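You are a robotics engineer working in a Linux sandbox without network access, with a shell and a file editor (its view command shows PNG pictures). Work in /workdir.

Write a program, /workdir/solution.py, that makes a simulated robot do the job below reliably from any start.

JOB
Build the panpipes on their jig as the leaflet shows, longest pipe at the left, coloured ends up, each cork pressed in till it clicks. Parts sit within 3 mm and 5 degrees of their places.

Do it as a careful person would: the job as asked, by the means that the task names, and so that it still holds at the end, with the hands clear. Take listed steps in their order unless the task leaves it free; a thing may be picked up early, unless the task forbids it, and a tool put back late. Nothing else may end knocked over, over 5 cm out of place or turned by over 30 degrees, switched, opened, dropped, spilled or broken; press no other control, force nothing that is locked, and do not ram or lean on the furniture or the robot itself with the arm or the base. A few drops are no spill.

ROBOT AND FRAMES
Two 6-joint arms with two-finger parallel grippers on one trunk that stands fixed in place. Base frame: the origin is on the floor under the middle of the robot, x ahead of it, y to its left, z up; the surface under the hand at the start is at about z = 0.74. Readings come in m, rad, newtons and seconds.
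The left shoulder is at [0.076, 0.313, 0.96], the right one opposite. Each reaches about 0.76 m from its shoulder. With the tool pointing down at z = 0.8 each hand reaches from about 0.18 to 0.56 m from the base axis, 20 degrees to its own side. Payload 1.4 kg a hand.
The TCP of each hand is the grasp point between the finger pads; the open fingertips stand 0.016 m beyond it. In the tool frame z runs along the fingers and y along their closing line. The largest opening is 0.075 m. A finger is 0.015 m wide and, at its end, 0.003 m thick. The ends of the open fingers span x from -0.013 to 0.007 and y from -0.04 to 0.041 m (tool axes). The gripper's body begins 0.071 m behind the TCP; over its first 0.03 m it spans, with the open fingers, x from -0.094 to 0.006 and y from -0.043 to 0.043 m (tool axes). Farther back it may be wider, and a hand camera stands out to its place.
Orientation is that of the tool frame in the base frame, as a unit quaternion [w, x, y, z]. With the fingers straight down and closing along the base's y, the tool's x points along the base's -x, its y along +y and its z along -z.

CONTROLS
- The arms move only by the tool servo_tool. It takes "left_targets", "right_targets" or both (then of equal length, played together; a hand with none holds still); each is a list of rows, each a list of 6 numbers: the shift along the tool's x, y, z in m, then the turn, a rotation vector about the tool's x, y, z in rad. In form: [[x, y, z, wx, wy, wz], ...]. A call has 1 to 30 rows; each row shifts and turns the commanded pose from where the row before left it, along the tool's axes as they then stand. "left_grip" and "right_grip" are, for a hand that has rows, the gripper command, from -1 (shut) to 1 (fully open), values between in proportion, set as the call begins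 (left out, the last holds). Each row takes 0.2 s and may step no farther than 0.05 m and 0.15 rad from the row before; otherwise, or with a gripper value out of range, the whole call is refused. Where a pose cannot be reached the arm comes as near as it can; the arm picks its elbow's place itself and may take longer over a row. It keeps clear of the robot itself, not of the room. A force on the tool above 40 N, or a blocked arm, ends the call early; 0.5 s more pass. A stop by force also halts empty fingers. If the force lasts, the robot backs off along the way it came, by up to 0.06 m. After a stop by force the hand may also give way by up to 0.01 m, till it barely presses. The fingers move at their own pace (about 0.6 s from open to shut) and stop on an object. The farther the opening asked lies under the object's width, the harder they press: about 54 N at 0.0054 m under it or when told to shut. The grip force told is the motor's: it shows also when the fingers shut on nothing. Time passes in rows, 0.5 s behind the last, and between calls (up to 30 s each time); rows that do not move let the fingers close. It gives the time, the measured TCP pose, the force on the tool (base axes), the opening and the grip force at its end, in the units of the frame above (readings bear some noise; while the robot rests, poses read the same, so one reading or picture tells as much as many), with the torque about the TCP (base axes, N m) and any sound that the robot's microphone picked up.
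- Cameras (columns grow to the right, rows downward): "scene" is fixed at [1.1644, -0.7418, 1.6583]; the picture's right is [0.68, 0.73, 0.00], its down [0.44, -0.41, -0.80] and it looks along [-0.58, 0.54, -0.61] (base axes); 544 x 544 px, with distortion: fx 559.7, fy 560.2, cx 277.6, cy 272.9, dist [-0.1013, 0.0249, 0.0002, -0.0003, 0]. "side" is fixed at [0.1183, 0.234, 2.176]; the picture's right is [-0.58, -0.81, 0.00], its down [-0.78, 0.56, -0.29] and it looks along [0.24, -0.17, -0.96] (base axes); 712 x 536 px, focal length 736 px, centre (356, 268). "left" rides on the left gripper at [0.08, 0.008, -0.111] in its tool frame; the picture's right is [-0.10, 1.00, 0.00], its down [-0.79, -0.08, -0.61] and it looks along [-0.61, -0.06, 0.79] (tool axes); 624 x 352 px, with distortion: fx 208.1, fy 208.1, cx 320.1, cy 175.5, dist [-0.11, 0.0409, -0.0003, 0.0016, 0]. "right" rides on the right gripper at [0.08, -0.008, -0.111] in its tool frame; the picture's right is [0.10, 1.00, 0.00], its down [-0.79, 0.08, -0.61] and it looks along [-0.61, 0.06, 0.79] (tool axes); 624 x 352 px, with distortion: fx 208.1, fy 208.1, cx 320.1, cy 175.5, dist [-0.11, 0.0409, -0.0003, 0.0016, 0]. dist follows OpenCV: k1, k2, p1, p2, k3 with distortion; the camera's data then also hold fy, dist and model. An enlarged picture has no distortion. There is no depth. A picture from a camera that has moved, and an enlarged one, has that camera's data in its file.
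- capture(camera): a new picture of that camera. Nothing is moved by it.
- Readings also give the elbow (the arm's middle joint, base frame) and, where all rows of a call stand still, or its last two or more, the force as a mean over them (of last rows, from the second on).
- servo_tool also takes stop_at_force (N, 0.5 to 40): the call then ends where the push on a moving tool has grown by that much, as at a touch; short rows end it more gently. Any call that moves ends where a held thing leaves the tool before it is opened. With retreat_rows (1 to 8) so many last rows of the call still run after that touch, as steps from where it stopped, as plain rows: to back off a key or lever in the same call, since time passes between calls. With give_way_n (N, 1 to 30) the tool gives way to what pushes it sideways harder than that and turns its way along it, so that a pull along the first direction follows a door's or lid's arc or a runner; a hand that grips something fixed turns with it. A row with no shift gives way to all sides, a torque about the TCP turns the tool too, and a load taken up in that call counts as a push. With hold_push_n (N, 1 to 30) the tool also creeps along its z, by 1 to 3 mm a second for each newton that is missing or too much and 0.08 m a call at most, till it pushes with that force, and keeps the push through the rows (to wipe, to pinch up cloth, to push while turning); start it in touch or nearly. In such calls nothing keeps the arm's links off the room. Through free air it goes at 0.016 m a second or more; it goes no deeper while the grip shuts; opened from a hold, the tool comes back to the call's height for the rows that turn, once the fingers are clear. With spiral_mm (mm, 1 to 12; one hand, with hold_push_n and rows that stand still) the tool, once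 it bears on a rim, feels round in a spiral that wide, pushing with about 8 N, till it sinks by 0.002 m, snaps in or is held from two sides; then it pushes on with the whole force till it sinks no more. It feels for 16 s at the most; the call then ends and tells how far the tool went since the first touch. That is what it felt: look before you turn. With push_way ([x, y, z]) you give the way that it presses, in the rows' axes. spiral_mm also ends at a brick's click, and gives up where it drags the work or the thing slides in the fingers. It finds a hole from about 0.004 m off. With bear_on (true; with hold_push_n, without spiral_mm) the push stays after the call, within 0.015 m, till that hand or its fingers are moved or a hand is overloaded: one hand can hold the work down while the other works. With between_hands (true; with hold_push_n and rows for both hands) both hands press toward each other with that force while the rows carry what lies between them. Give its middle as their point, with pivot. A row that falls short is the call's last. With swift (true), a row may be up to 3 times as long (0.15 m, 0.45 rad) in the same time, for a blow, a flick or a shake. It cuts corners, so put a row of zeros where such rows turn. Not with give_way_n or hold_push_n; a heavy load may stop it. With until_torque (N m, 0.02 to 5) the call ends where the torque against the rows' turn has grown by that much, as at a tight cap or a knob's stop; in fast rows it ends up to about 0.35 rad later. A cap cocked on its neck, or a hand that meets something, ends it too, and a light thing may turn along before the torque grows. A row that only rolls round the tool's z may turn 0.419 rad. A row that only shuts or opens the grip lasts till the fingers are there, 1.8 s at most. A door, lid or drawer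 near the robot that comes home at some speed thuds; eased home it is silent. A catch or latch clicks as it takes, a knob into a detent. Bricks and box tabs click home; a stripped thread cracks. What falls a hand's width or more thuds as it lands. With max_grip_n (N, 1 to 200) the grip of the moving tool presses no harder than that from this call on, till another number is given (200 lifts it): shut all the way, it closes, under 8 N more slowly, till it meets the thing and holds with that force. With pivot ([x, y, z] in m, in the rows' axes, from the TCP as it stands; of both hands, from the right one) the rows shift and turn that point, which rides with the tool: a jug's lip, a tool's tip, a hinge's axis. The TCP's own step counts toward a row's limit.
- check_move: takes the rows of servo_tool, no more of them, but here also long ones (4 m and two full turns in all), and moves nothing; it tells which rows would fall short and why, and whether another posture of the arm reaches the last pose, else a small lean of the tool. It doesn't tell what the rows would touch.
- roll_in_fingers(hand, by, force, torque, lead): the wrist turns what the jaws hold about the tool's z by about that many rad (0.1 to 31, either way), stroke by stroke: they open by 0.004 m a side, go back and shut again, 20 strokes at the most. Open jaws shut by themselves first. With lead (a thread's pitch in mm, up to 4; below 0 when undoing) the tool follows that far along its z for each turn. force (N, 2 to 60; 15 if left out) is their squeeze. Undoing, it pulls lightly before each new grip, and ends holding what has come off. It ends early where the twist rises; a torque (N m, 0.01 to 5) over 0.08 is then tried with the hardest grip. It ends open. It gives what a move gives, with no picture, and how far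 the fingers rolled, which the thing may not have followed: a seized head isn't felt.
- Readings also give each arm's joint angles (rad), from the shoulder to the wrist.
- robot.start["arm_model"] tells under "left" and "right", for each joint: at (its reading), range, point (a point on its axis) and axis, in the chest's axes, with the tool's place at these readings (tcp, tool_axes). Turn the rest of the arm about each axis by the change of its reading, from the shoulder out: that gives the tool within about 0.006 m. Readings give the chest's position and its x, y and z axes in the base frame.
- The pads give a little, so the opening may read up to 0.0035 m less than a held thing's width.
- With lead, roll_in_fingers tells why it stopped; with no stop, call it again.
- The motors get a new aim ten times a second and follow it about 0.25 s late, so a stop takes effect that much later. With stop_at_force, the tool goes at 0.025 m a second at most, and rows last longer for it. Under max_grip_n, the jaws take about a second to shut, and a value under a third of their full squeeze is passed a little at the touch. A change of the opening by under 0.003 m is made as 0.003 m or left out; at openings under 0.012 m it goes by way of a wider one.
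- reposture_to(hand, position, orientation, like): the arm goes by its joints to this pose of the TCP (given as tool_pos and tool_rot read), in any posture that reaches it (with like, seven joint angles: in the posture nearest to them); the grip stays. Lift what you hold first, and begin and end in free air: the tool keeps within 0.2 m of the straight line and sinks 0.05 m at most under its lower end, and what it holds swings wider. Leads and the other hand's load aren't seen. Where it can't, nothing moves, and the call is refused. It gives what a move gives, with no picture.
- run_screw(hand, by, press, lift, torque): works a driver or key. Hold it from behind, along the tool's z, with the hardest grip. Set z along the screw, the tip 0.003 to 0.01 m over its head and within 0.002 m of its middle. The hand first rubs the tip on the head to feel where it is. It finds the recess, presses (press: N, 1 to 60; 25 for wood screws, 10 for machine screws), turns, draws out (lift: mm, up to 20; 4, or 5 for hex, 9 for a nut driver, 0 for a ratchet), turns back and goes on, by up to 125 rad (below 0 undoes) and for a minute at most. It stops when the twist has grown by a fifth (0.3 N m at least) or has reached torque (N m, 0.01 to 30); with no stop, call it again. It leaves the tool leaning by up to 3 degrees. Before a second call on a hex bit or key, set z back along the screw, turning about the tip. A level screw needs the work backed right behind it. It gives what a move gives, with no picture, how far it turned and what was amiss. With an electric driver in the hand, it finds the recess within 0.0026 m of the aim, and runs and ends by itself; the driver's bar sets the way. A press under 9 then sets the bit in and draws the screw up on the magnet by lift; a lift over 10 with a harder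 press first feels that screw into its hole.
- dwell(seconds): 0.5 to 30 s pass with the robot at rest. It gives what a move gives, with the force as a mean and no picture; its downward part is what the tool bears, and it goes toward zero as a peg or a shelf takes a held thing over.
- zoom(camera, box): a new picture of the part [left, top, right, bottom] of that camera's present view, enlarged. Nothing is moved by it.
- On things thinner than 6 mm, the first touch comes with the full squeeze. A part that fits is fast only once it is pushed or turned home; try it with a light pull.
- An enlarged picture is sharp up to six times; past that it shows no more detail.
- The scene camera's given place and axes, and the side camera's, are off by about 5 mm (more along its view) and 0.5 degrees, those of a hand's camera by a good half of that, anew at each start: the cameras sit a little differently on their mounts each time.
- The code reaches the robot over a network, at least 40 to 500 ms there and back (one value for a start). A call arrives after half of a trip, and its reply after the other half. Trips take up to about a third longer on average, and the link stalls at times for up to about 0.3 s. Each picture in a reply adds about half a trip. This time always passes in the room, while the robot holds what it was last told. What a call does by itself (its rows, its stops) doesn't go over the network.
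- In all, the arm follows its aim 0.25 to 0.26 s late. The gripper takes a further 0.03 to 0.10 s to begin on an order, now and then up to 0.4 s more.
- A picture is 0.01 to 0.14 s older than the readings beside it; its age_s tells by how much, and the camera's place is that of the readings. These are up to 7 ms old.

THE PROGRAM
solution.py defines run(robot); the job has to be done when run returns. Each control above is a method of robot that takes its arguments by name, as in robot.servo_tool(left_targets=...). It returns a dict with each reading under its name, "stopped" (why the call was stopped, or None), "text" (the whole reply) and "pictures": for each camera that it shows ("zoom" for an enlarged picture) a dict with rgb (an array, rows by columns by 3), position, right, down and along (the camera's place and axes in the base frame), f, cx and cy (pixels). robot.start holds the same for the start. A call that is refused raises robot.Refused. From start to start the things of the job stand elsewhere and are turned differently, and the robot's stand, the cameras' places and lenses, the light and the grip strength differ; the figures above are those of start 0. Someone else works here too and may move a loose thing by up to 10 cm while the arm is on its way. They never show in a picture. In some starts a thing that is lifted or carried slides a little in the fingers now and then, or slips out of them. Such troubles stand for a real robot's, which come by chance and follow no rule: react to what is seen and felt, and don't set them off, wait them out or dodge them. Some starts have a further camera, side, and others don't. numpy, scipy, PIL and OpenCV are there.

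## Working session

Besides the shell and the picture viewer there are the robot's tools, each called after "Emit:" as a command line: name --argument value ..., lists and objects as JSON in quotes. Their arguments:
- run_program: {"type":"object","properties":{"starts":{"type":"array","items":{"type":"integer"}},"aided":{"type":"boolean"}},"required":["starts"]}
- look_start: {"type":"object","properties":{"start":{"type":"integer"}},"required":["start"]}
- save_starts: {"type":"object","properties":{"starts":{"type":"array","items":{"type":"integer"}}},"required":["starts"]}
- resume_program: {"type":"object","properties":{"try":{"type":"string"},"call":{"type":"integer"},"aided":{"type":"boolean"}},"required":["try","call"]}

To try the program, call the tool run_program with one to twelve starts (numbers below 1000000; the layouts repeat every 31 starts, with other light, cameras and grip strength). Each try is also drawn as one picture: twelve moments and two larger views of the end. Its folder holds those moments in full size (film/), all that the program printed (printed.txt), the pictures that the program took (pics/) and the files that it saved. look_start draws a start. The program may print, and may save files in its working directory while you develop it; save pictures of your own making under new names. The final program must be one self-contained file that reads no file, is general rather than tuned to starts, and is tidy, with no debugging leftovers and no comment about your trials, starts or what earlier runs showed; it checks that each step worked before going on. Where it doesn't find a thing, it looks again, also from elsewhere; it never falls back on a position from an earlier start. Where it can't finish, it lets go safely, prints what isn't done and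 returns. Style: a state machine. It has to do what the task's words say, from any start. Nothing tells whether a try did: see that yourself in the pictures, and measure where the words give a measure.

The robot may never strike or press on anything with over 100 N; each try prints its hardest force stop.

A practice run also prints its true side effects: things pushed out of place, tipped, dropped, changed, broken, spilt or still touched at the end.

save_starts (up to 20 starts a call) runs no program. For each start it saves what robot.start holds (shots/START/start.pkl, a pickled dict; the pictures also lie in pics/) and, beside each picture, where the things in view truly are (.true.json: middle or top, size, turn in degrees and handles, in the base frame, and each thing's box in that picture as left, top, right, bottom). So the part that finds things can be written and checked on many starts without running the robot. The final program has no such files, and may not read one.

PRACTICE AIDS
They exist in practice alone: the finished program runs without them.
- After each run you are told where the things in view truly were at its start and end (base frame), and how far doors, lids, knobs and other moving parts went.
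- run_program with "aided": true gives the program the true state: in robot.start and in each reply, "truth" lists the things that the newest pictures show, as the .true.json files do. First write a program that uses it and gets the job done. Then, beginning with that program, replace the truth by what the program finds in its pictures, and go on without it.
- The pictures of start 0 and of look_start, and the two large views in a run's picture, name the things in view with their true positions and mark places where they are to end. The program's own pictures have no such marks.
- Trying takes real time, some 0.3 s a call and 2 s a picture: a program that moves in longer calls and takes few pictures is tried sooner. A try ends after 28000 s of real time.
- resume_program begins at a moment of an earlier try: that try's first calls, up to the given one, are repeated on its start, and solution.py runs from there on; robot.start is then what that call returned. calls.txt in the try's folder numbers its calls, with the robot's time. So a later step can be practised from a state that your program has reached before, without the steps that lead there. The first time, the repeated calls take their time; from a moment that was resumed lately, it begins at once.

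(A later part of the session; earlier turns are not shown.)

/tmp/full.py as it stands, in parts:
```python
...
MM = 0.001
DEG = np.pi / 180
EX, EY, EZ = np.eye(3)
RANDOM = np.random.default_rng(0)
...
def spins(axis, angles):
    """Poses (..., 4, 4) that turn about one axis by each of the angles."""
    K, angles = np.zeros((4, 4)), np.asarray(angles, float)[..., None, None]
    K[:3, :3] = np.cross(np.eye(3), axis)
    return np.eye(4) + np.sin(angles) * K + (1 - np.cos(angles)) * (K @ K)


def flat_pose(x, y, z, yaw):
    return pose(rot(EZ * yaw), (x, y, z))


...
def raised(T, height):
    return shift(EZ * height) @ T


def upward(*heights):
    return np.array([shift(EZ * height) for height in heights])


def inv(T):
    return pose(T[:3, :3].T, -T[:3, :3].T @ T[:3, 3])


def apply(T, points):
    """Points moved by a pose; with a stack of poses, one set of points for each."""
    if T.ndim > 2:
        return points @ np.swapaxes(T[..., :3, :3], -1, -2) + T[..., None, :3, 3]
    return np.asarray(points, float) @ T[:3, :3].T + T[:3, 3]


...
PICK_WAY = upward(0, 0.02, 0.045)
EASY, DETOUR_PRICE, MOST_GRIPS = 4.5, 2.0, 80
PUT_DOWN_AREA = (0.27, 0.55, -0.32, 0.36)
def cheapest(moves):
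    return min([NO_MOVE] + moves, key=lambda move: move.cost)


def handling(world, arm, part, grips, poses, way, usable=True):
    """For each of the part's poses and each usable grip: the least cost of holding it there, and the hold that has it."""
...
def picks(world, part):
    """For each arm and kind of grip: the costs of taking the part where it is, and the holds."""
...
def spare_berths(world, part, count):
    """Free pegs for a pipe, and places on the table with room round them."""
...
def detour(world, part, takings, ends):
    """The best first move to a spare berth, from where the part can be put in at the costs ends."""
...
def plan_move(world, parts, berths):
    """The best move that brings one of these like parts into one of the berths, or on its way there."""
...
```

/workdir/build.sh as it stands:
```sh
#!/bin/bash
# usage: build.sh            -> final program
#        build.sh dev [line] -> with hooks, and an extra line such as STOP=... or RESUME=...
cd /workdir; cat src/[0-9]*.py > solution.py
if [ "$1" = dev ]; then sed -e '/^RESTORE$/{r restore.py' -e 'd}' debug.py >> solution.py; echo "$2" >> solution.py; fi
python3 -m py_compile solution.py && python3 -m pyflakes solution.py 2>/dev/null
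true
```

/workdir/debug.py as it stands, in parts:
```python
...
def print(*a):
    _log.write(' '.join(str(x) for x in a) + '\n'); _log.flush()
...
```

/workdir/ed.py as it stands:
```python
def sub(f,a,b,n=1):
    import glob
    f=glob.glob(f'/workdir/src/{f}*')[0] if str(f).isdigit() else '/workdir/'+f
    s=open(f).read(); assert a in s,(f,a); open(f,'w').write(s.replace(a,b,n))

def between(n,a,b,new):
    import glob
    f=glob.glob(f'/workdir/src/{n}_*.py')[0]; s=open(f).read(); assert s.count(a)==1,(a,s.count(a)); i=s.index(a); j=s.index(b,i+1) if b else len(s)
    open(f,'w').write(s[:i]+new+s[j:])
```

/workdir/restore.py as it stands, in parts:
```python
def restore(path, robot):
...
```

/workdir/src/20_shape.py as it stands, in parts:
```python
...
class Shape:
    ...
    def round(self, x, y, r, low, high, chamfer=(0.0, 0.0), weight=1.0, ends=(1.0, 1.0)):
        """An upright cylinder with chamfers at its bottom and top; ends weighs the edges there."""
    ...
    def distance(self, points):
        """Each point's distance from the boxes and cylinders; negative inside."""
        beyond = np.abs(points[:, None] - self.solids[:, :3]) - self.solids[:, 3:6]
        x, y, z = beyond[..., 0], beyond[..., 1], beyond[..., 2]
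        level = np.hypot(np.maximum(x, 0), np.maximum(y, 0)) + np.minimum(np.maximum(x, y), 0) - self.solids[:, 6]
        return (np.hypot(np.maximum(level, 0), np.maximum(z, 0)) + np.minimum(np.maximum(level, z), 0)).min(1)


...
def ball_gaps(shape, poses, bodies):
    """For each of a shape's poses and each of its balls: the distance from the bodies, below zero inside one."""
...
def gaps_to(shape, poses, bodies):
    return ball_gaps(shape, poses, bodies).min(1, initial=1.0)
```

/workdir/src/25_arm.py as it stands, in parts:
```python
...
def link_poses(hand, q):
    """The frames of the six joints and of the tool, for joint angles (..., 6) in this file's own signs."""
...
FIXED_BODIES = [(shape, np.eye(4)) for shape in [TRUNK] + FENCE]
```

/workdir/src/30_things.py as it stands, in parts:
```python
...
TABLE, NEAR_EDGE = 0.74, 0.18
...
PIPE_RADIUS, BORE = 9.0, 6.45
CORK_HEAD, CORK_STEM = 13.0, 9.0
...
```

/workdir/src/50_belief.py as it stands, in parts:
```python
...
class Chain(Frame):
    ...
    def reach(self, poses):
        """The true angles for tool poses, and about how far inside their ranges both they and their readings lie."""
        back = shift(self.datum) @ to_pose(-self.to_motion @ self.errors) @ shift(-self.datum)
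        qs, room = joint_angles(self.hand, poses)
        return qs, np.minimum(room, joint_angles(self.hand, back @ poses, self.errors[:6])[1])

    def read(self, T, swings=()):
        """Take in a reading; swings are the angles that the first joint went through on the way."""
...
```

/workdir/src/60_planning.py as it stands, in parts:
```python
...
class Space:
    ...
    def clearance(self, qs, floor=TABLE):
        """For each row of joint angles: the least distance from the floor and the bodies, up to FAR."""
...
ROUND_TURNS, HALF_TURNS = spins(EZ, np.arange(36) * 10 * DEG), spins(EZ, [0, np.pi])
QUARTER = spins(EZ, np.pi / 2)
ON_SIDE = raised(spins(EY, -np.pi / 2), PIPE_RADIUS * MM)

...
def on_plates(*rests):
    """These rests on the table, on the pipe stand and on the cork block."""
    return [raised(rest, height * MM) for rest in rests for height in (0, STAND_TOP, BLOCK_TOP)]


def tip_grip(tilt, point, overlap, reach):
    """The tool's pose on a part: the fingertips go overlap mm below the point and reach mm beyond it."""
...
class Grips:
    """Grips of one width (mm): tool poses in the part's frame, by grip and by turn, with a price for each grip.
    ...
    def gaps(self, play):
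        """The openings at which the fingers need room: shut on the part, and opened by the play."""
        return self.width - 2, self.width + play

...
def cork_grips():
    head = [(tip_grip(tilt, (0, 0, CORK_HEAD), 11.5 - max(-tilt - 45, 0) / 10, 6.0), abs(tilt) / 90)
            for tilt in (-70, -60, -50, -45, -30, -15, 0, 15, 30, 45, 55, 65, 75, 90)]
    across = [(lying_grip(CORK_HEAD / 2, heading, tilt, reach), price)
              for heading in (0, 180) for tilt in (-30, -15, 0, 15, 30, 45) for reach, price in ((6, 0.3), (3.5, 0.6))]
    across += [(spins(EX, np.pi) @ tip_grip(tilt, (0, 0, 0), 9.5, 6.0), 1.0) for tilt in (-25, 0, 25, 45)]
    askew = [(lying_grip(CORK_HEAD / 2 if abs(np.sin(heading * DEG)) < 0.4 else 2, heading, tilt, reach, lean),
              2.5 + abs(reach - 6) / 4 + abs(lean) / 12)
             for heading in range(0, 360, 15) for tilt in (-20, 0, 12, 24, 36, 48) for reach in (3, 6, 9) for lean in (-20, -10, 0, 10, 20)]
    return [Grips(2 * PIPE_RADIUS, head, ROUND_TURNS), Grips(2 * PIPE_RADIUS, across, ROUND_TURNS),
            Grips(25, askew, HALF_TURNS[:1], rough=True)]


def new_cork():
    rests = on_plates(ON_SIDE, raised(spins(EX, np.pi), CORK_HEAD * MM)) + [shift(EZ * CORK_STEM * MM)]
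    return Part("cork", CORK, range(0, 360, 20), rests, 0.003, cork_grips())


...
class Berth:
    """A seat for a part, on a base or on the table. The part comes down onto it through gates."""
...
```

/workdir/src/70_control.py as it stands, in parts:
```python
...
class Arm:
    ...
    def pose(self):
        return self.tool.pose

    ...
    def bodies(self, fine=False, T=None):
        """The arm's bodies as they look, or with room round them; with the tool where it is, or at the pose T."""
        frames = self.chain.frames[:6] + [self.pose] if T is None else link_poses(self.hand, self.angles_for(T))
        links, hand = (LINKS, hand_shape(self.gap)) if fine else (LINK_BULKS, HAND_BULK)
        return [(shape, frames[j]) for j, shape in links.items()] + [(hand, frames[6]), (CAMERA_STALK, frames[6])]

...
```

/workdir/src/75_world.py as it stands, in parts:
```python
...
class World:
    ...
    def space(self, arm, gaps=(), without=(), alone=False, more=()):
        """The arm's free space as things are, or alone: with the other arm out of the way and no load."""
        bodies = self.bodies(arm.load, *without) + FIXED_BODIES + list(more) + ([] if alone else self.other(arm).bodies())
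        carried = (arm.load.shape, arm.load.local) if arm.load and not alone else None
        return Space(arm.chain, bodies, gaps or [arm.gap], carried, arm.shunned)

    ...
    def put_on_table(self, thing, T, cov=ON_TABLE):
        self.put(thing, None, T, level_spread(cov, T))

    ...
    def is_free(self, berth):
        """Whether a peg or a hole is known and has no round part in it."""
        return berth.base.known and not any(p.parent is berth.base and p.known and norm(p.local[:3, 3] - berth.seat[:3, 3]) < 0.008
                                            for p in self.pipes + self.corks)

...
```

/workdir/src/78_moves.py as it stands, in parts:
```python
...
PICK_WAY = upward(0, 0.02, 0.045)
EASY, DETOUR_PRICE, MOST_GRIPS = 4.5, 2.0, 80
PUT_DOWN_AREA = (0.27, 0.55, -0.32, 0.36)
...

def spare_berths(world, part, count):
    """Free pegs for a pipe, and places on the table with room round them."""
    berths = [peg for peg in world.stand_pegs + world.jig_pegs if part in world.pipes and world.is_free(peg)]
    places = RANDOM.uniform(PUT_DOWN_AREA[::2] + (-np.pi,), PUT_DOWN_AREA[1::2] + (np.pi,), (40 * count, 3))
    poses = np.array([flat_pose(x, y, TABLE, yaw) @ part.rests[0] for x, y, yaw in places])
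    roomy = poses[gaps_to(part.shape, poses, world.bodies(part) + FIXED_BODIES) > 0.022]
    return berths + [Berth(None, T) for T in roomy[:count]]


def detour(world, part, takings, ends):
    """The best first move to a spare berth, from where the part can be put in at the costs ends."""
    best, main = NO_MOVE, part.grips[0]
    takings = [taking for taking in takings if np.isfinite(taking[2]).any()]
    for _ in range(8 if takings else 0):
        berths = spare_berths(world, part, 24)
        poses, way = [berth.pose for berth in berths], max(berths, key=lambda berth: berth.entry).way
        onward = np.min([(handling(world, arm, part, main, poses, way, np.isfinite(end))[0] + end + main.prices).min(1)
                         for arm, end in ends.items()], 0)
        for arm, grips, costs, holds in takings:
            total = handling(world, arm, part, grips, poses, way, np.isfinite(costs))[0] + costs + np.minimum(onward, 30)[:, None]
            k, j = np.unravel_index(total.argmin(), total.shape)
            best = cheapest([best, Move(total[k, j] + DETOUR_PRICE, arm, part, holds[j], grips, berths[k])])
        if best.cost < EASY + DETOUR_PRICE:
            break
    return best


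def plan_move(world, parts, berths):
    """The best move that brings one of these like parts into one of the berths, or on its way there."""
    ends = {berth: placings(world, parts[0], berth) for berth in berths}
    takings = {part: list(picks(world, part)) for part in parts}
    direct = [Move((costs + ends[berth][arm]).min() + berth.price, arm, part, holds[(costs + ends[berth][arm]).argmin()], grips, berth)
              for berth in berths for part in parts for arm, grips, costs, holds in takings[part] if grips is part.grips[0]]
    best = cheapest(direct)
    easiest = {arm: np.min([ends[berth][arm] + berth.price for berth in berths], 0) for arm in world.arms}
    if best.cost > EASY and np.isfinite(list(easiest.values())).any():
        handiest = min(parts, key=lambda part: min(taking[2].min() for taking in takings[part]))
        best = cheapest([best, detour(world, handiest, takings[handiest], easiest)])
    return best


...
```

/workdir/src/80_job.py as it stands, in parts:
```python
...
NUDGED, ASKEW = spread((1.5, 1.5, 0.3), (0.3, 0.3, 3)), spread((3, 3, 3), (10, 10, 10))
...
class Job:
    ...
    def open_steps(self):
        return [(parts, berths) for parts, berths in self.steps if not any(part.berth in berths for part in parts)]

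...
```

```bash
cd /workdir && cat > t29.py <<'E'
import sys,glob,time
exec(''.join(open(f).read() for f in sorted(glob.glob('src/[0-9]*.py')))); exec(open('restore.py').read())
np.set_printoptions(precision=1,suppress=True,linewidth=200)
job=restore('runs/044_start176/ck0686.pkl',object()); w=job.world
c=[c for c in w.corks if c.known and not c.placed][0]; g=c.grips[1]
berths=spare_berths(w,c,40); poses=np.array([b.pose for b in berths])
for a,gg,x,h in picks(w,c):
    if gg is g: print(a.hand,x[-4:])
for arm in w.arms:
    sp=w.space(arm,g.gaps(7.5),[c],alone=True)
    for j in (-4,-3,-2,-1):
        T=(poses[:,None]@g.holds[j]).reshape(-1,4,4); qs,room=sp.reach(T); free=sp.clearance(qs)
        print(arm.hand,j,'reach',(room>2.5*DEG).sum(),'free',(free>0.0008).sum(),'maxfree',free.max()*1000,'both',((room>2.5*DEG)&(free>0.0008)).sum())
E
python3 t29.py; grep -n "FINGER_CUTS =" -B3 -A3 src/25_arm*; grep -n "JOINT_LOW" src/25_arm* | head -2; grep -n "def tool_rotation" -A6 src/*
```

```text
left [2.9 inf inf 1. ]
right [2.6 inf inf 1. ]
left -4 reach 169 free 9 maxfree 21.974837810539043 both 0
left -3 reach 80 free 4 maxfree 9.918578263541637 both 0
left -2 reach 165 free 12 maxfree 6.908578466000286 both 0
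left -1 reach 218 free 16 maxfree 13.191098935247169 both 0
right -4 reach 150 free 4 maxfree 4.855977351917728 both 0
right -3 reach 76 free 0 maxfree -2.467236957557323 both 0
right -2 reach 107 free 3 maxfree 2.5960678904947687 both 0
right -1 reach 128 free 25 maxfree 12.209547911059882 both 0
62-
63-TIP, FINGER_FRONT, FINGER_BACK = 16.0, 6.5, -5.8
64-# Cuts through a finger: z, how far back it reaches in x, and its inner and outer face in y.
65:FINGER_CUTS = ((TIP, FINGER_BACK, 0.0, 2.9), (-10.9, -31.3, 0.9, 7.6), (-34.0, -56.0, 2.9, 17.2), (-59.0, -92.0, 4.0, 28.0))
66-
67-
68-@functools.lru_cache(maxsize=64)
11:JOINT_LOW = np.array([-1.7, -0.9, 0.30, -1.535, -1.535, -2.059])
49:    room = np.minimum(q - JOINT_LOW, JOINT_HIGH - q) * [1, 1, 0.6, 1, 1, 1]
src/25_arm.py:58:def tool_rotation(heading, tilt=0.0, lean=0.0):
src/25_arm.py-59-    """Fingers down, the camera looking along heading; tilt swings the fingers that way, lean sideways."""
src/25_arm.py-60-    return rot(EZ * heading) @ rot(EX * lean) @ rot(-EY * tilt) @ TOOL_DOWN
src/25_arm.py-61-
src/25_arm.py-62-
src/25_arm.py-63-TIP, FINGER_FRONT, FINGER_BACK = 16.0, 6.5, -5.8
src/25_arm.py-64-# Cuts through a finger: z, how far back it reaches in x, and its inner and outer face in y.
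```

```bash
cd /workdir && cat >> t29.py <<'E'
arm=w.right; sp=w.space(arm,g.gaps(7.5),[c],alone=True)
T=(poses[:,None]@g.holds[-1]); k=T[0,:,2,2].argmin(); T=T[:,k]; qs,room=sp.reach(T); free=sp.clearance(qs)
print(T[0]); 
for i in np.argsort(-room)[:5]: print(qs[i]/DEG,room[i]/DEG,free[i]*1000)
i=room.argmax(); fr=link_poses('right',qs[i]); C=np.vstack([apply(fr[j],p) for j,p in sp.groups]); gg=C[:,2]-TABLE-sp.radii
for k in np.argsort(gg)[:4]: print(gg[k]*1000,apply(inv(fr[6]),C[k])*1000)
E
python3 t29.py | tail -14
```

```text
right -1 reach 128 free 25 maxfree 12.209547911059882 both 0
[[ 0.6 -0.5  0.6  0.3]
 [-0.4 -0.9 -0.4  0.2]
 [ 0.7  0.  -0.7  0.8]
 [ 0.   0.   0.   1. ]]
[ 21.6  54.2 101.1  37.8 -43.4 -71.3] 35.86911190644345 -20.648676785343614
[ 55.2  50.3 110.5  33.2 -43.2 -69.9] 30.524007707366355 -12.497534797698107
[25.2 64.  81.6 66.9 33.1 40.6] 21.089992690460882 -12.497534797698107
[ 78.1  76.   52.9  65.  -43.2 -70.1] 18.633195617898277 -65.60899177471951
[31.2 60.5 86.  28.1 44.8 97.5] 18.113374270729363 -22.68546711504389
-12.497534797698219 [-82.  -30.5 -60. ]
-12.497534797698219 [-82.   30.5 -60. ]
-12.458957914876178 [-82. -26. -60.]
-12.458957914876178 [-82.  26. -60.]
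```

```bash
cd /workdir && cp -r src old/src_1530 && python3 - <<'E'
from ed import *
sub(60,"""    across += [(spins(EX, np.pi) @ tip_grip(tilt, (0, 0, 0), 9.5, 6.0), 1.0) for tilt in (-25, 0, 25, 45)]
""","""    across += [(spins(EX, np.pi) @ tip_grip(tilt, (0, 0, 0), overlap, 4.0), price)
               for tilt in (-38, -34, -15, 0, 25, 45, 55, 60) for overlap, price in ((9.5, 1.0), (6.5, 1.5))]
""")
between(78,"def spare_berths","def detour",'''def spare_berths(world, part, count):
    """Free pegs for a pipe, and places on the table with room round them; a cork may stay on its head for now."""
    berths = [peg for peg in world.stand_pegs + world.jig_pegs if part in world.pipes and world.is_free(peg)]
    rests = [part.rests[0]] * 3 + [ON_HEAD] * int(part in world.corks and part.pose[2, 2] < -0.5)
    places = RANDOM.uniform(PUT_DOWN_AREA[::2] + (-np.pi,), PUT_DOWN_AREA[1::2] + (np.pi,), (40 * count, 3))
    poses = np.array([flat_pose(x, y, TABLE, yaw) @ rest for (x, y, yaw), rest in zip(places, itertools.cycle(rests))])
    roomy = poses[gaps_to(part.shape, poses, world.bodies(part) + FIXED_BODIES) > 0.022]
    return berths + [Berth(None, T) for T in roomy[:count]]


''')
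sub(78,"""    if best.cost > EASY and np.isfinite(list(easiest.values())).any():
        handiest = min(parts, key=lambda part: min(taking[2].min() for taking in takings[part]))
        best = cheapest([best, detour(world, handiest, takings[handiest], easiest)])
    return best
""","""    for k, part in enumerate(sorted(parts, key=lambda part: min(taking[2].min() for taking in takings[part]))):
        if best.cost > (DEAD_END if k else EASY) and np.isfinite(list(easiest.values())).any():
            best = cheapest([best, detour(world, part, takings[part], easiest)])
    return best
""")
sub(78,"np.minimum(onward, 30)","np.minimum(onward, DEAD_END)")
sub(78,"EASY, DETOUR_PRICE, MOST_GRIPS = 4.5, 2.0, 80","EASY, DEAD_END, DETOUR_PRICE, MOST_GRIPS = 4.5, 30.0, 2.0, 80")
sub(60,"ON_SIDE = raised(spins(EY, -np.pi / 2), PIPE_RADIUS * MM)","ON_SIDE, ON_HEAD = raised(spins(EY, -np.pi / 2), PIPE_RADIUS * MM), raised(spins(EX, np.pi), CORK_HEAD * MM)")
sub(60,"on_plates(ON_SIDE, raised(spins(EX, np.pi), CORK_HEAD * MM))","on_plates(ON_SIDE, ON_HEAD)")
E
cat > t30.py <<'E'
# random cork landings: can each be brought home (following the plan's moves)?
import sys,glob,time
exec(''.join(open(f).read() for f in sorted(glob.glob('src/[0-9]*.py')))); exec(open('restore.py').read())
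np.set_printoptions(precision=1,suppress=True,linewidth=200)
job=restore(sys.argv[1],object()); w=job.world; N=int(sys.argv[2]); rng=np.random.default_rng(int(sys.argv[3]))
for a in w.arms: a.shunned=[]; a.load=None
loose=[c for c in w.corks if c.known and not c.placed]; c=loose[0]; berths=job.open_steps()[0][1]
pts=np.array([(r*np.cos(a),r*np.sin(a),z) for a in np.arange(12)*np.pi/6 for r,z in ((9,0.5),(9,6),(9,12.5),(6,-8.5),(6,-4))])*MM
def gap(T): return min(s.distance(apply(inv(X)@T,pts)).min() for s,X in w.bodies(c))
stats=collections.defaultdict(list)
while sum(map(len,stats.values()))<N:
    rest=rng.choice(['side','head'],p=[.7,.3]); top=rng.random()<0.3
    x,y=(rng.uniform(-34,34),rng.uniform(-123,123)) if top else (rng.uniform(-65,65),rng.uniform(-160,160))
    p=apply(w.jig.pose,np.array([x,y,0])*MM); T=flat_pose(p[0],p[1],TABLE+0.0202*top,rng.uniform(-3.14,3.14))@(ON_SIDE if rest=='side' else ON_HEAD)
    if gap(T)<-0.0001: continue
    g0=gap(T); local=inv(w.jig.pose)@T; trail=[]
    for k in range(4):
        w.put_on_table(c,T,NUDGED); m=plan_move(w,[c],berths); trail.append(round(float(m.cost),1))
        if not m.arm or m.berth.final: break
        T=m.berth.pose
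    ok=bool(m.arm and m.berth.final); where=('top' if top else 'table')+(' near' if x<0 else ' far')
    stats[rest,where].append(ok)
    if not ok or '-v' in sys.argv: print(rest,where,local[:3,3]*1000,local[:3,2],'gap %.0f'%(g0*1000),trail,flush=True)
for k,v in sorted(stats.items()): print(*k,sum(v),'/',len(v))
E
python3 t28.py runs/044_start176/ck0686.pkl | tail -4 | cut -c1-220; (OMP_NUM_THREADS=1 timeout 500 python3 t30.py runs/044_start176/ck0686.pkl 70 1 > pt_a.txt &) ; ls runs/044_start131/ck06*.pkl | head -3; grep "^== choose" runs/044_start131/log.txt | sed -n '18,20p'; sleep 200; cat pt_a.txt
```

```text
[412.6  20.1 751.9] axis [ 0.  0. -1.] None [('left', 18.0, inf, 0), ('left', 18.0, 1.0, 7), ('left', 25, inf, 0), ('right', 18.0, inf, 0), ('right', 18.0, 1.0, 7), ('right', 25, inf, 0)]
[469.9 -83.7 749. ] axis [-0.9  0.4  0. ] None [('left', 18.0, inf, 0), ('left', 18.0, inf, 0), ('left', 25, inf, 0), ('right', 18.0, inf, 0), ('right', 18.0, inf, 0), ('right', 25, 3.6, 14)]
[ 563.9 -108.3  749. ] axis [-0.2 -1.  -0. ] None [('left', 18.0, inf, 0), ('left', 18.0, inf, 0), ('left', 25, 5.5, 2), ('right', 18.0, inf, 0), ('right', 18.0, inf, 0), ('right', 25, 4.4, 13)]
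plan 7.350417018201406 [469.9 -83.7 749. ] 25 6.9
runs/044_start131/ck0603.pkl
runs/044_start131/ck0605.pkl
runs/044_start131/ck0611.pkl
== choose (call 611, 1533s) mem 201/372
== choose (call 645, 1621s) mem 217/372
== choose (call 666, 1676s) mem 196/372
head table far [54.  54.5 13. ] [ 0.  0. -1.] gap 10 [35.2, 33.0, 33.0, 33.0]
head table far [  33.2 -139.1   13. ] [ 0.  0. -1.] gap 6 [33.0, 33.0, 33.0, 33.0]
head table near [-48.5  98.   13. ] [ 0.  0. -1.] gap 5 [33.0, 33.0, 33.0, 33.0]
head table near [-27.6 148.1  13. ] [ 0.  0. -1.] gap 9 [33.0, 33.0, 33.0, 11.1]
head table near [-52.3 -39.6  13. ] [ 0.  0. -1.] gap 9 [33.0, 33.0, 33.0, 10.5]
head table near [ -30.6 -153.6   13. ] [ 0.  0. -1.] gap 12 [33.0, 33.0, 33.0, 33.0]
```

```bash
cd /workdir && pkill -f t30.py; cat > t29.py <<'E'
import sys,glob,time
exec(''.join(open(f).read() for f in sorted(glob.glob('src/[0-9]*.py')))); exec(open('restore.py').read())
np.set_printoptions(precision=1,suppress=True,linewidth=200)
job=restore('runs/044_start176/ck0686.pkl',object()); w=job.world
c=[c for c in w.corks if c.known and not c.placed][0]
for a in w.arms: a.shunned=[]
tilts=(-38,-30,-25,-15,0,25,35,45,50,55,60)
g=Grips(18,[(spins(EX, np.pi) @ tip_grip(t, (0, 0, 0), o, r),0) for o,r in ((9.5,6),(9.5,4),(6.5,4)) for t in tilts],ROUND_TURNS)
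c.local=flat_pose(.3,0,TABLE,0)@ON_SIDE
P=np.array([b.pose for b in spare_berths(w,c,48)])@inv(ON_SIDE)
def leaning(a): return raised(spins(EY,(-90-a)*DEG),(9*np.cos(a*DEG)+13*np.sin(a*DEG))*MM)
print(tilts)
for name,rest in (('head',ON_HEAD),('side',ON_SIDE),('20',leaning(20)),('30',leaning(30))):
    cost=np.minimum(*[handling(w,a,c,g,P@rest,PICK_WAY)[0] for a in w.arms]); print(name); print(np.isfinite(cost).sum(0).reshape(3,-1))
E
python3 t29.py
```

```text
(-38, -30, -25, -15, 0, 25, 35, 45, 50, 55, 60)
head
[[43 43 47 48 44 48 48 47 45  0  0]
 [43 43 47 48 44 48 48 47 44  0  0]
 [43 46 47 48 44 48 48 47 46  0  0]]
side
[[ 0  0  0  0  0  0  0  0  0 11 14]
 [ 0  0  0  0  0  0  0  0  0 13 18]
 [ 0  0  0  0  0  0  0  0  0 12 18]]
20
[[25 22 20  0  0  0 16 27 31 33 32]
 [26 22 21  0  0  0 16 30 33 35 35]
 [26 23 21  0  0  0 20 29 33 37 36]]
30
[[31 27 26 21  0 17 30 38 37 34 37]
 [30 27 26 21  0 18 31 38 36 37 39]
 [30 28 25 22  0 19 31 38 38 36 39]]
```

```bash
cd /workdir && python3 - <<'E'
from ed import *
between(60,"    across += [(spins(EX, np.pi)","    askew = ","""    across += [(spins(EX, np.pi) @ tip_grip(tilt, (0, 0, 0), 9.0, reach), price)
               for tilt in (-38, -28, -15, 25, 35, 48) for reach, price in ((6, 1.0), (3.5, 1.3))]
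""")
sub(78,'''"""Free pegs for a pipe, and places on the table with room round them; a cork may stay on its head for now."""''',
'''"""Free pegs for a pipe, and places on the table with room round them. A cork on its head is only tipped till it topples."""''')
sub(78,"""    rests = [part.rests[0]] * 3 + [ON_HEAD] * int(part in world.corks and part.pose[2, 2] < -0.5)
""","""    rest = TOPPLING if part in world.corks and part.pose[2, 2] < -0.4 else part.rests[0]
""")
sub(78,"[flat_pose(x, y, TABLE, yaw) @ rest for (x, y, yaw), rest in zip(places, itertools.cycle(rests))]","[flat_pose(x, y, TABLE, yaw) @ rest for x, y, yaw in places]")
sub(60,"CORK_HEAD * MM)\n\n\ndef propped","CORK_HEAD * MM)\nTOPPLING = raised(spins(EY, -120 * DEG), (PIPE_RADIUS * np.cos(30 * DEG) + CORK_HEAD / 2) * MM)\n\n\ndef propped")
E
sed -i 's|        T=m.berth.pose$|        T=m.berth.pose if m.berth.pose[2,2]>-0.1 else m.berth.pose@inv(TOPPLING)@ON_SIDE|' t30.py
(OMP_NUM_THREADS=1 timeout 560 python3 t30.py runs/044_start176/ck0686.pkl 90 1 > pt_a.txt &) ; OMP_NUM_THREADS=1 timeout 560 python3 t30.py runs/044_start131/ck0611.pkl 90 2 > pt_b.txt; sleep 10; cat pt_a.txt; echo; cat pt_b.txt
```

```text
head top far [23.7 52.1 33.2] [ 0.  0. -1.] gap 1 [inf]
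head table far [ 47.1 -41.4  13. ] [ 0.  0. -1.] gap 4 [inf]
side top far [29.4 29.4 29.2] [-0.9  0.3 -0. ] gap 0 [inf]
head top far [ 24.2 -45.4  33.2] [ 0.  0. -1.] gap 1 [inf]

head table far [ 51.7 107.3  12.9] [-0.  0. -1.] gap 8 [inf]
side top far [27.7 42.  29.1] [0.3 1.  0. ] gap 0 [inf]
side top far [ 22.4 -31.4  29.1] [-0.1  1.   0. ] gap 0 [inf]
head table far [45.7 62.3 12.9] [-0.  0. -1.] gap 2 [inf]
side top far [29.9 61.9 29.1] [-0.2 -1.  -0. ] gap 0 [inf]
head table far [ 58.1 -62.6  12.8] [-0.  0. -1.] gap 9 [inf]
head table far [ 45.3 -33.7  12.9] [-0.  0. -1.] gap 2 [inf]
side top far [26.9 10.  29.1] [-0.4 -0.9 -0. ] gap 0 [inf]
side table far [55.8  6.7  8.9] [-0.8  0.6  0. ] gap 6 [inf]
side top far [30.7 57.8 29.1] [-0.5 -0.9 -0. ] gap 0 [inf]
side table far [ 52.4 -15.6   8.9] [ 0.7 -0.7 -0. ] gap 8 [inf]
side table far [ 50.6 -64.8   8.9] [-0.9 -0.5  0. ] gap -0 [inf]
head top far [ 28.3 -43.1  33.1] [-0.  0. -1.] gap 1 [inf]
side top far [30.7 16.9 29.1] [-0.9  0.5  0. ] gap 0 [inf]
head table far 9 / 13
head table near 19 / 19
head top far 0 / 1
head top near 5 / 5
side table far 15 / 18
side table near 21 / 21
side top far 4 / 10
side top near 3 / 3
```

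```bash
cd /workdir && grep -n "def ball_gaps" -A14 src/20_shape* && python3 - <<'E'
from ed import *
between(75,"    gaps = np.minimum(ball_gaps(shape, raised(T, -0.002)","    return (feet @","""    over, under = ball_gaps(shape, upward(0, -0.002) @ T, bodies)
    resting = (under < np.minimum(over - 0.001, 0.002)) | (centres[:, 2] - shape.balls[:, 3] < TABLE + 0.002)
    feet = (centres - centres.mean(0))[resting, :2]
""")
E
grep -n "def upward" -A4 src/*; ./build.sh dev 'RESUME="/workdir/runs/044_start176/ck0678.pkl"'; cat pt_a.txt | tail -9
```

```text
157:def ball_gaps(shape, poses, bodies):
158-    """For each of a shape's poses and each of its balls: the distance from the bodies, below zero inside one."""
159-    centres = apply(poses, shape.balls[:, :3]).reshape(-1, 3)
160-    gaps = np.full(len(centres), 1.0)
161-    for body, T in bodies:
162-        local = apply(inv(T), centres)
163-        near = np.flatnonzero(((local > body.low - 0.05) & (local < body.high + 0.05)).all(1))
164-        if len(near):
165-            gaps[near] = np.minimum(gaps[near], body.distance(local[near]))
166-    return gaps.reshape(len(poses), -1) - shape.balls[:, 3]
167-
168-
169-def gaps_to(shape, poses, bodies):
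170-    return ball_gaps(shape, poses, bodies).min(1, initial=1.0)
src/10_math.py:69:def upward(*heights):
src/10_math.py-70-    return np.array([shift(EZ * height) for height in heights])
src/10_math.py-71-
src/10_math.py-72-
src/10_math.py-73-def inv(T):
head top far [23.7 52.1 33.2] [ 0.  0. -1.] gap 1 [inf]
head table far [ 47.1 -41.4  13. ] [ 0.  0. -1.] gap 4 [inf]
side top far [29.4 29.4 29.2] [-0.9  0.3 -0. ] gap 0 [inf]
head top far [ 24.2 -45.4  33.2] [ 0.  0. -1.] gap 1 [inf]
head top far [ 27.5 -54.2  33.2] [ 0.  0. -1.] gap 1 [inf]
side top far [30.5 34.6 29.2] [-1.   0.1 -0. ] gap 0 [inf]
```

Emit:
resume_program --try "044_start176" --call 678

```text
start 176: the program ran to its end; ended at 1757 s after 264 calls; force stops 0; side effects: none; picture: runs/045_start176/film.png
truly, at the start (base frame, m): plain band middle [0.602, 0.05, 0.748], turned -180.0 degrees; strap band middle [0.4, 0.137, 0.748], turned -94.0 degrees; cane pipe middle [0.571, 0.323, 0.838], turned -95.0 degrees; cane pipe middle [0.567, 0.271, 0.829], turned -95.0 degrees; cane pipe middle [0.576, 0.375, 0.821], turned -95.0 degrees; cane pipe middle [0.525, 0.38, 0.81], turned -95.0 degrees; cane pipe middle [0.515, 0.276, 0.804], turned -95.0 degrees; cane pipe middle [0.468, 0.333, 0.797], turned -95.0 degrees; cane pipe middle [0.463, 0.281, 0.792], turned -95.0 degrees; cane pipe middle [0.473, 0.385, 0.788], turned -95.0 degrees; tuning cork middle [0.393, -0.138, 0.749], turned 33.0 degrees; tuning cork middle [0.401, -0.184, 0.749], turned 79.0 degrees; tuning cork middle [0.383, -0.239, 0.749], turned 141.0 degrees; tuning cork middle [0.471, -0.085, 0.749], turned -117.0 degrees; tuning cork middle [0.467, -0.28, 0.749], turned 102.0 degrees; tuning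 cork middle [0.567, -0.109, 0.749], turned 77.0 degrees
truly, at the end (base frame, m): plain band middle [0.46, 0.08, 0.778], turned 90.0 degrees; strap band middle [0.46, 0.08, 0.81], turned -90.0 degrees; cane pipe middle [0.46, 0.153, 0.846], turned 179.0 degrees; cane pipe middle [0.46, 0.132, 0.837], turned -171.0 degrees; cane pipe middle [0.46, 0.111, 0.829], turned -179.0 degrees; cane pipe middle [0.46, 0.091, 0.819], turned -90.0 degrees; cane pipe middle [0.46, 0.069, 0.813], turned -180.0 degrees; cane pipe middle [0.46, 0.048, 0.805], turned 160.0 degrees; cane pipe middle [0.46, 0.027, 0.801], turned -61.0 degrees; cane pipe middle [0.46, 0.006, 0.796], turned -160.0 degrees; tuning cork middle [0.46, 0.091, 0.879], turned -71.0 degrees; tuning cork middle [0.46, 0.111, 0.9], turned -101.0 degrees; tuning cork middle [0.46, 0.132, 0.916], turned -91.0 degrees; tuning cork middle [0.46, 0.048, 0.852], turned -167.0 degrees; tuning cork middle [0.46, 0.153, 0.934], turned -100.0 degrees; tuning cork middle [0.46, 0.027, 0.843], turned -89.0 degrees
calls 942 real 2138s cpu 57s mem 187/258 open 0 clicked 8 unseen []
678 search cork
810 approach: the fingers have no room at the cork
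812 approach: the cork is not where it was
812 search cork
```

```bash
cd /workdir; grep -E "^##|^!!|find cork|      at |follow cork" runs/045_start176/log.txt | sed 's/ sd.*//; s/  */ /g' | cut -c1-130 | head -50
```

```text
 #681 find cork 0.87/99 
 at [411.9 20.2 751. ] yaw -148 1.7s
## cork at [469.9 -83.7 749. ] cost 7.4 right w25 h95/t12 -> table [377.6 -21.7 749. ] DETOUR
 follow cork True [-0.1 -0.0 -0.2 -2.0 -0.0 -0.0]
 follow cork True [0.0 1.5 -0.4 0.3 -0.0 0.0]
## cork at [377.1 -19.6 749. ] cost 1.7 right w18 h146/t35 -> pipe 6 [459.2 48.8 850.3] 
## cork at [ 563.7 -108.3 749. ] cost 8.2 right w25 h3/t16 -> table [ 344.7 -126.4 749. ] DETOUR
 follow cork True [-0.0 -2.1 -0.7 -1.3 0.0 0.0]
 follow cork True [0.0 1.1 -1.6 10.4 0.0 0.0]
## cork at [ 343.8 -126.9 749. ] cost 1.7 right w18 h-79/t35 -> pipe 7 [458.9 27.6 841.2] 
 follow cork True [0.3 -1.3 0.2 -0.5 0.6 -0.0]
 follow cork True [0.3 0.3 0.9 0.0 0.1 -0.0]
## cork at [411.7 19.8 751. ] cost 8.4 right w18 h10/t48 -> table [ 446.3 -313.5 754.3] DETOUR
 follow cork True [0.8 -0.7 0.6 0.1 0.1 0.0]
 follow cork True [1.0 2.5 -3.0 2.5 0.9 0.0]
## cork at [ 448.7 -312.6 753.3] cost 7.7 right w18 h68/t10 -> table [ 283.8 -153.7 754.3] DETOUR
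 follow cork True [3.2 0.5 0.8 -6.7 34.9 0.1]
!! MISHAP the fingers have no room at the cork
## cork at [ 448.7 -310.6 749.3] cost 8.4 right w18 h50/t34 -> table [ 378.8 -269.8 754.3] DETOUR
 follow cork False [0.0 0.0 0.0 0.0 0.0 0.0]
!! MISHAP the cork is not where it was
 #814 find cork 0.83/88 
 at [ 449.2 -309.3 749. ] yaw -111 0.9s
## cork at [ 449.2 -309.3 749. ] cost 1.7 right w18 h-111/t35 -> pipe 8 [459.2 6.1 833.1] 
 follow cork True [0.5 0.3 0.9 0.0 0.1 -0.0]
```

```bash
cd /workdir && cat build.sh && wc -l src/* && grep -n "TOPPLING\|ON_HEAD\|ON_SIDE" src/* && grep -n "def release" -A48 src/80_job*
```

```text
#!/bin/bash
# usage: build.sh            -> final program
#        build.sh dev [line] -> with hooks, and an extra line such as STOP=... or RESUME=...
cd /workdir; cat src/[0-9]*.py > solution.py
if [ "$1" = dev ]; then sed -e '/^RESTORE$/{r restore.py' -e 'd}' debug.py >> solution.py; echo "$2" >> solution.py; fi
python3 -m py_compile solution.py && python3 -m pyflakes solution.py 2>/dev/null
true
     7 src/00_head.py
   124 src/10_math.py
   170 src/20_shape.py
   113 src/25_arm.py
   113 src/30_things.py
   308 src/40_vision.py
   167 src/50_belief.py
   287 src/60_planning.py
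   216 src/70_control.py
   252 src/75_world.py
    95 src/78_moves.py
   457 src/80_job.py
    10 src/90_run.py
  2319 total
src/60_planning.py:125:ON_SIDE, ON_HEAD = raised(spins(EY, -np.pi / 2), PIPE_RADIUS * MM), raised(spins(EX, np.pi), CORK_HEAD * MM)
src/60_planning.py:126:TOPPLING = raised(spins(EY, -120 * DEG), (PIPE_RADIUS * np.cos(30 * DEG) + CORK_HEAD / 2) * MM)
src/60_planning.py:205:    lying = QUARTER @ ON_SIDE @ shift(-EZ * length / 2 * MM)
src/60_planning.py:226:    rests = on_plates(ON_SIDE, ON_HEAD) + [shift(EZ * CORK_STEM * MM)]
src/78_moves.py:44:    rest = TOPPLING if part in world.corks and part.pose[2, 2] < -0.4 else part.rests[0]
350:    def release(self):
351-        """Let go, draw the hand out upward, and look whether the part sits where it should."""
352-        w = self.world
353-        _, arm, part, _, grips, berth = self.move
354-        arm.set_fingers(grips.width + RELEASE_PLAY, max_grip_n=200)
355-        arm.load = None
356-        self.setbacks += not berth.final
357-        if berth.base:
358-            w.seat(part, berth)
359-        else:
360-            w.put_on_table(part, berth.seat @ self.seat, spread((2, 2, 0.15), (0.08, 0.08, 3)))
361-        self.draw_back(arm, 0.035)
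362-        if w.heard["thud"]:
363-            w.forget(part)
364-            raise Mishap(f"the {part.name} has fallen")
365-        if berth.base:
366-            self.confirm(part, [w.picture(eye, part.corners(), 0.02) for eye in (arm, w.other(arm))])
367-        else:
368-            self.look_again(part, w.picture(arm, part.corners(), 0.04))
369-        return "choose"
370-
371-    def look_again(self, part, view):
372-        """See where a part that isn't built in lies now, or forget it."""
373-        w = self.world
374-        if not (w.follow([view], part, [UNSEATED] if part.berth else nudges(part)) and w.measure(view, part, SURE_FIT)):
375-            w.forget(part)
376-
377-    def confirm(self, part, views):
378-        """Make sure that a part sits in its berth: by these views, or else by a new look of either hand."""
379-        w, berth = self.world, part.berth
380-        for arm in [None] + w.arms:
381-            views = [self.look_at(part.corners(), [part], arm=arm)] if arm else views
382-            for view in views:
383-                w.measure_all(view, [thing for thing in w.landmarks(berth) if thing is not part])
384-            if w.follow(views, part, [UNSEATED, 9 * UNSEATED], POOR_FIT) and part.pose[2, 3] > berth.pose[2, 3] - PLACE_TOLERANCE:
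385-                if sits_right(part):
386-                    return
387-                part.berth = None
388-                raise Mishap(f"the {part.name} does not sit right")
389-            w.seat(part, berth)
390-        w.forget(part)
391-        raise Mishap(f"the {part.name} is not seen in its place")
392-
393-    # ------------------------------------------------------------ finishing
394-
395-    def press(self):
396-        """Press a cork home with the shut fingertips, till it clicks; one that stays silent may have clicked on going in."""
397-        w = self.world
398-        cork = min((cork for cork in w.corks if not cork.clicked), key=lambda cork: (cork.presses, w.mouths.index(cork.berth)))
```

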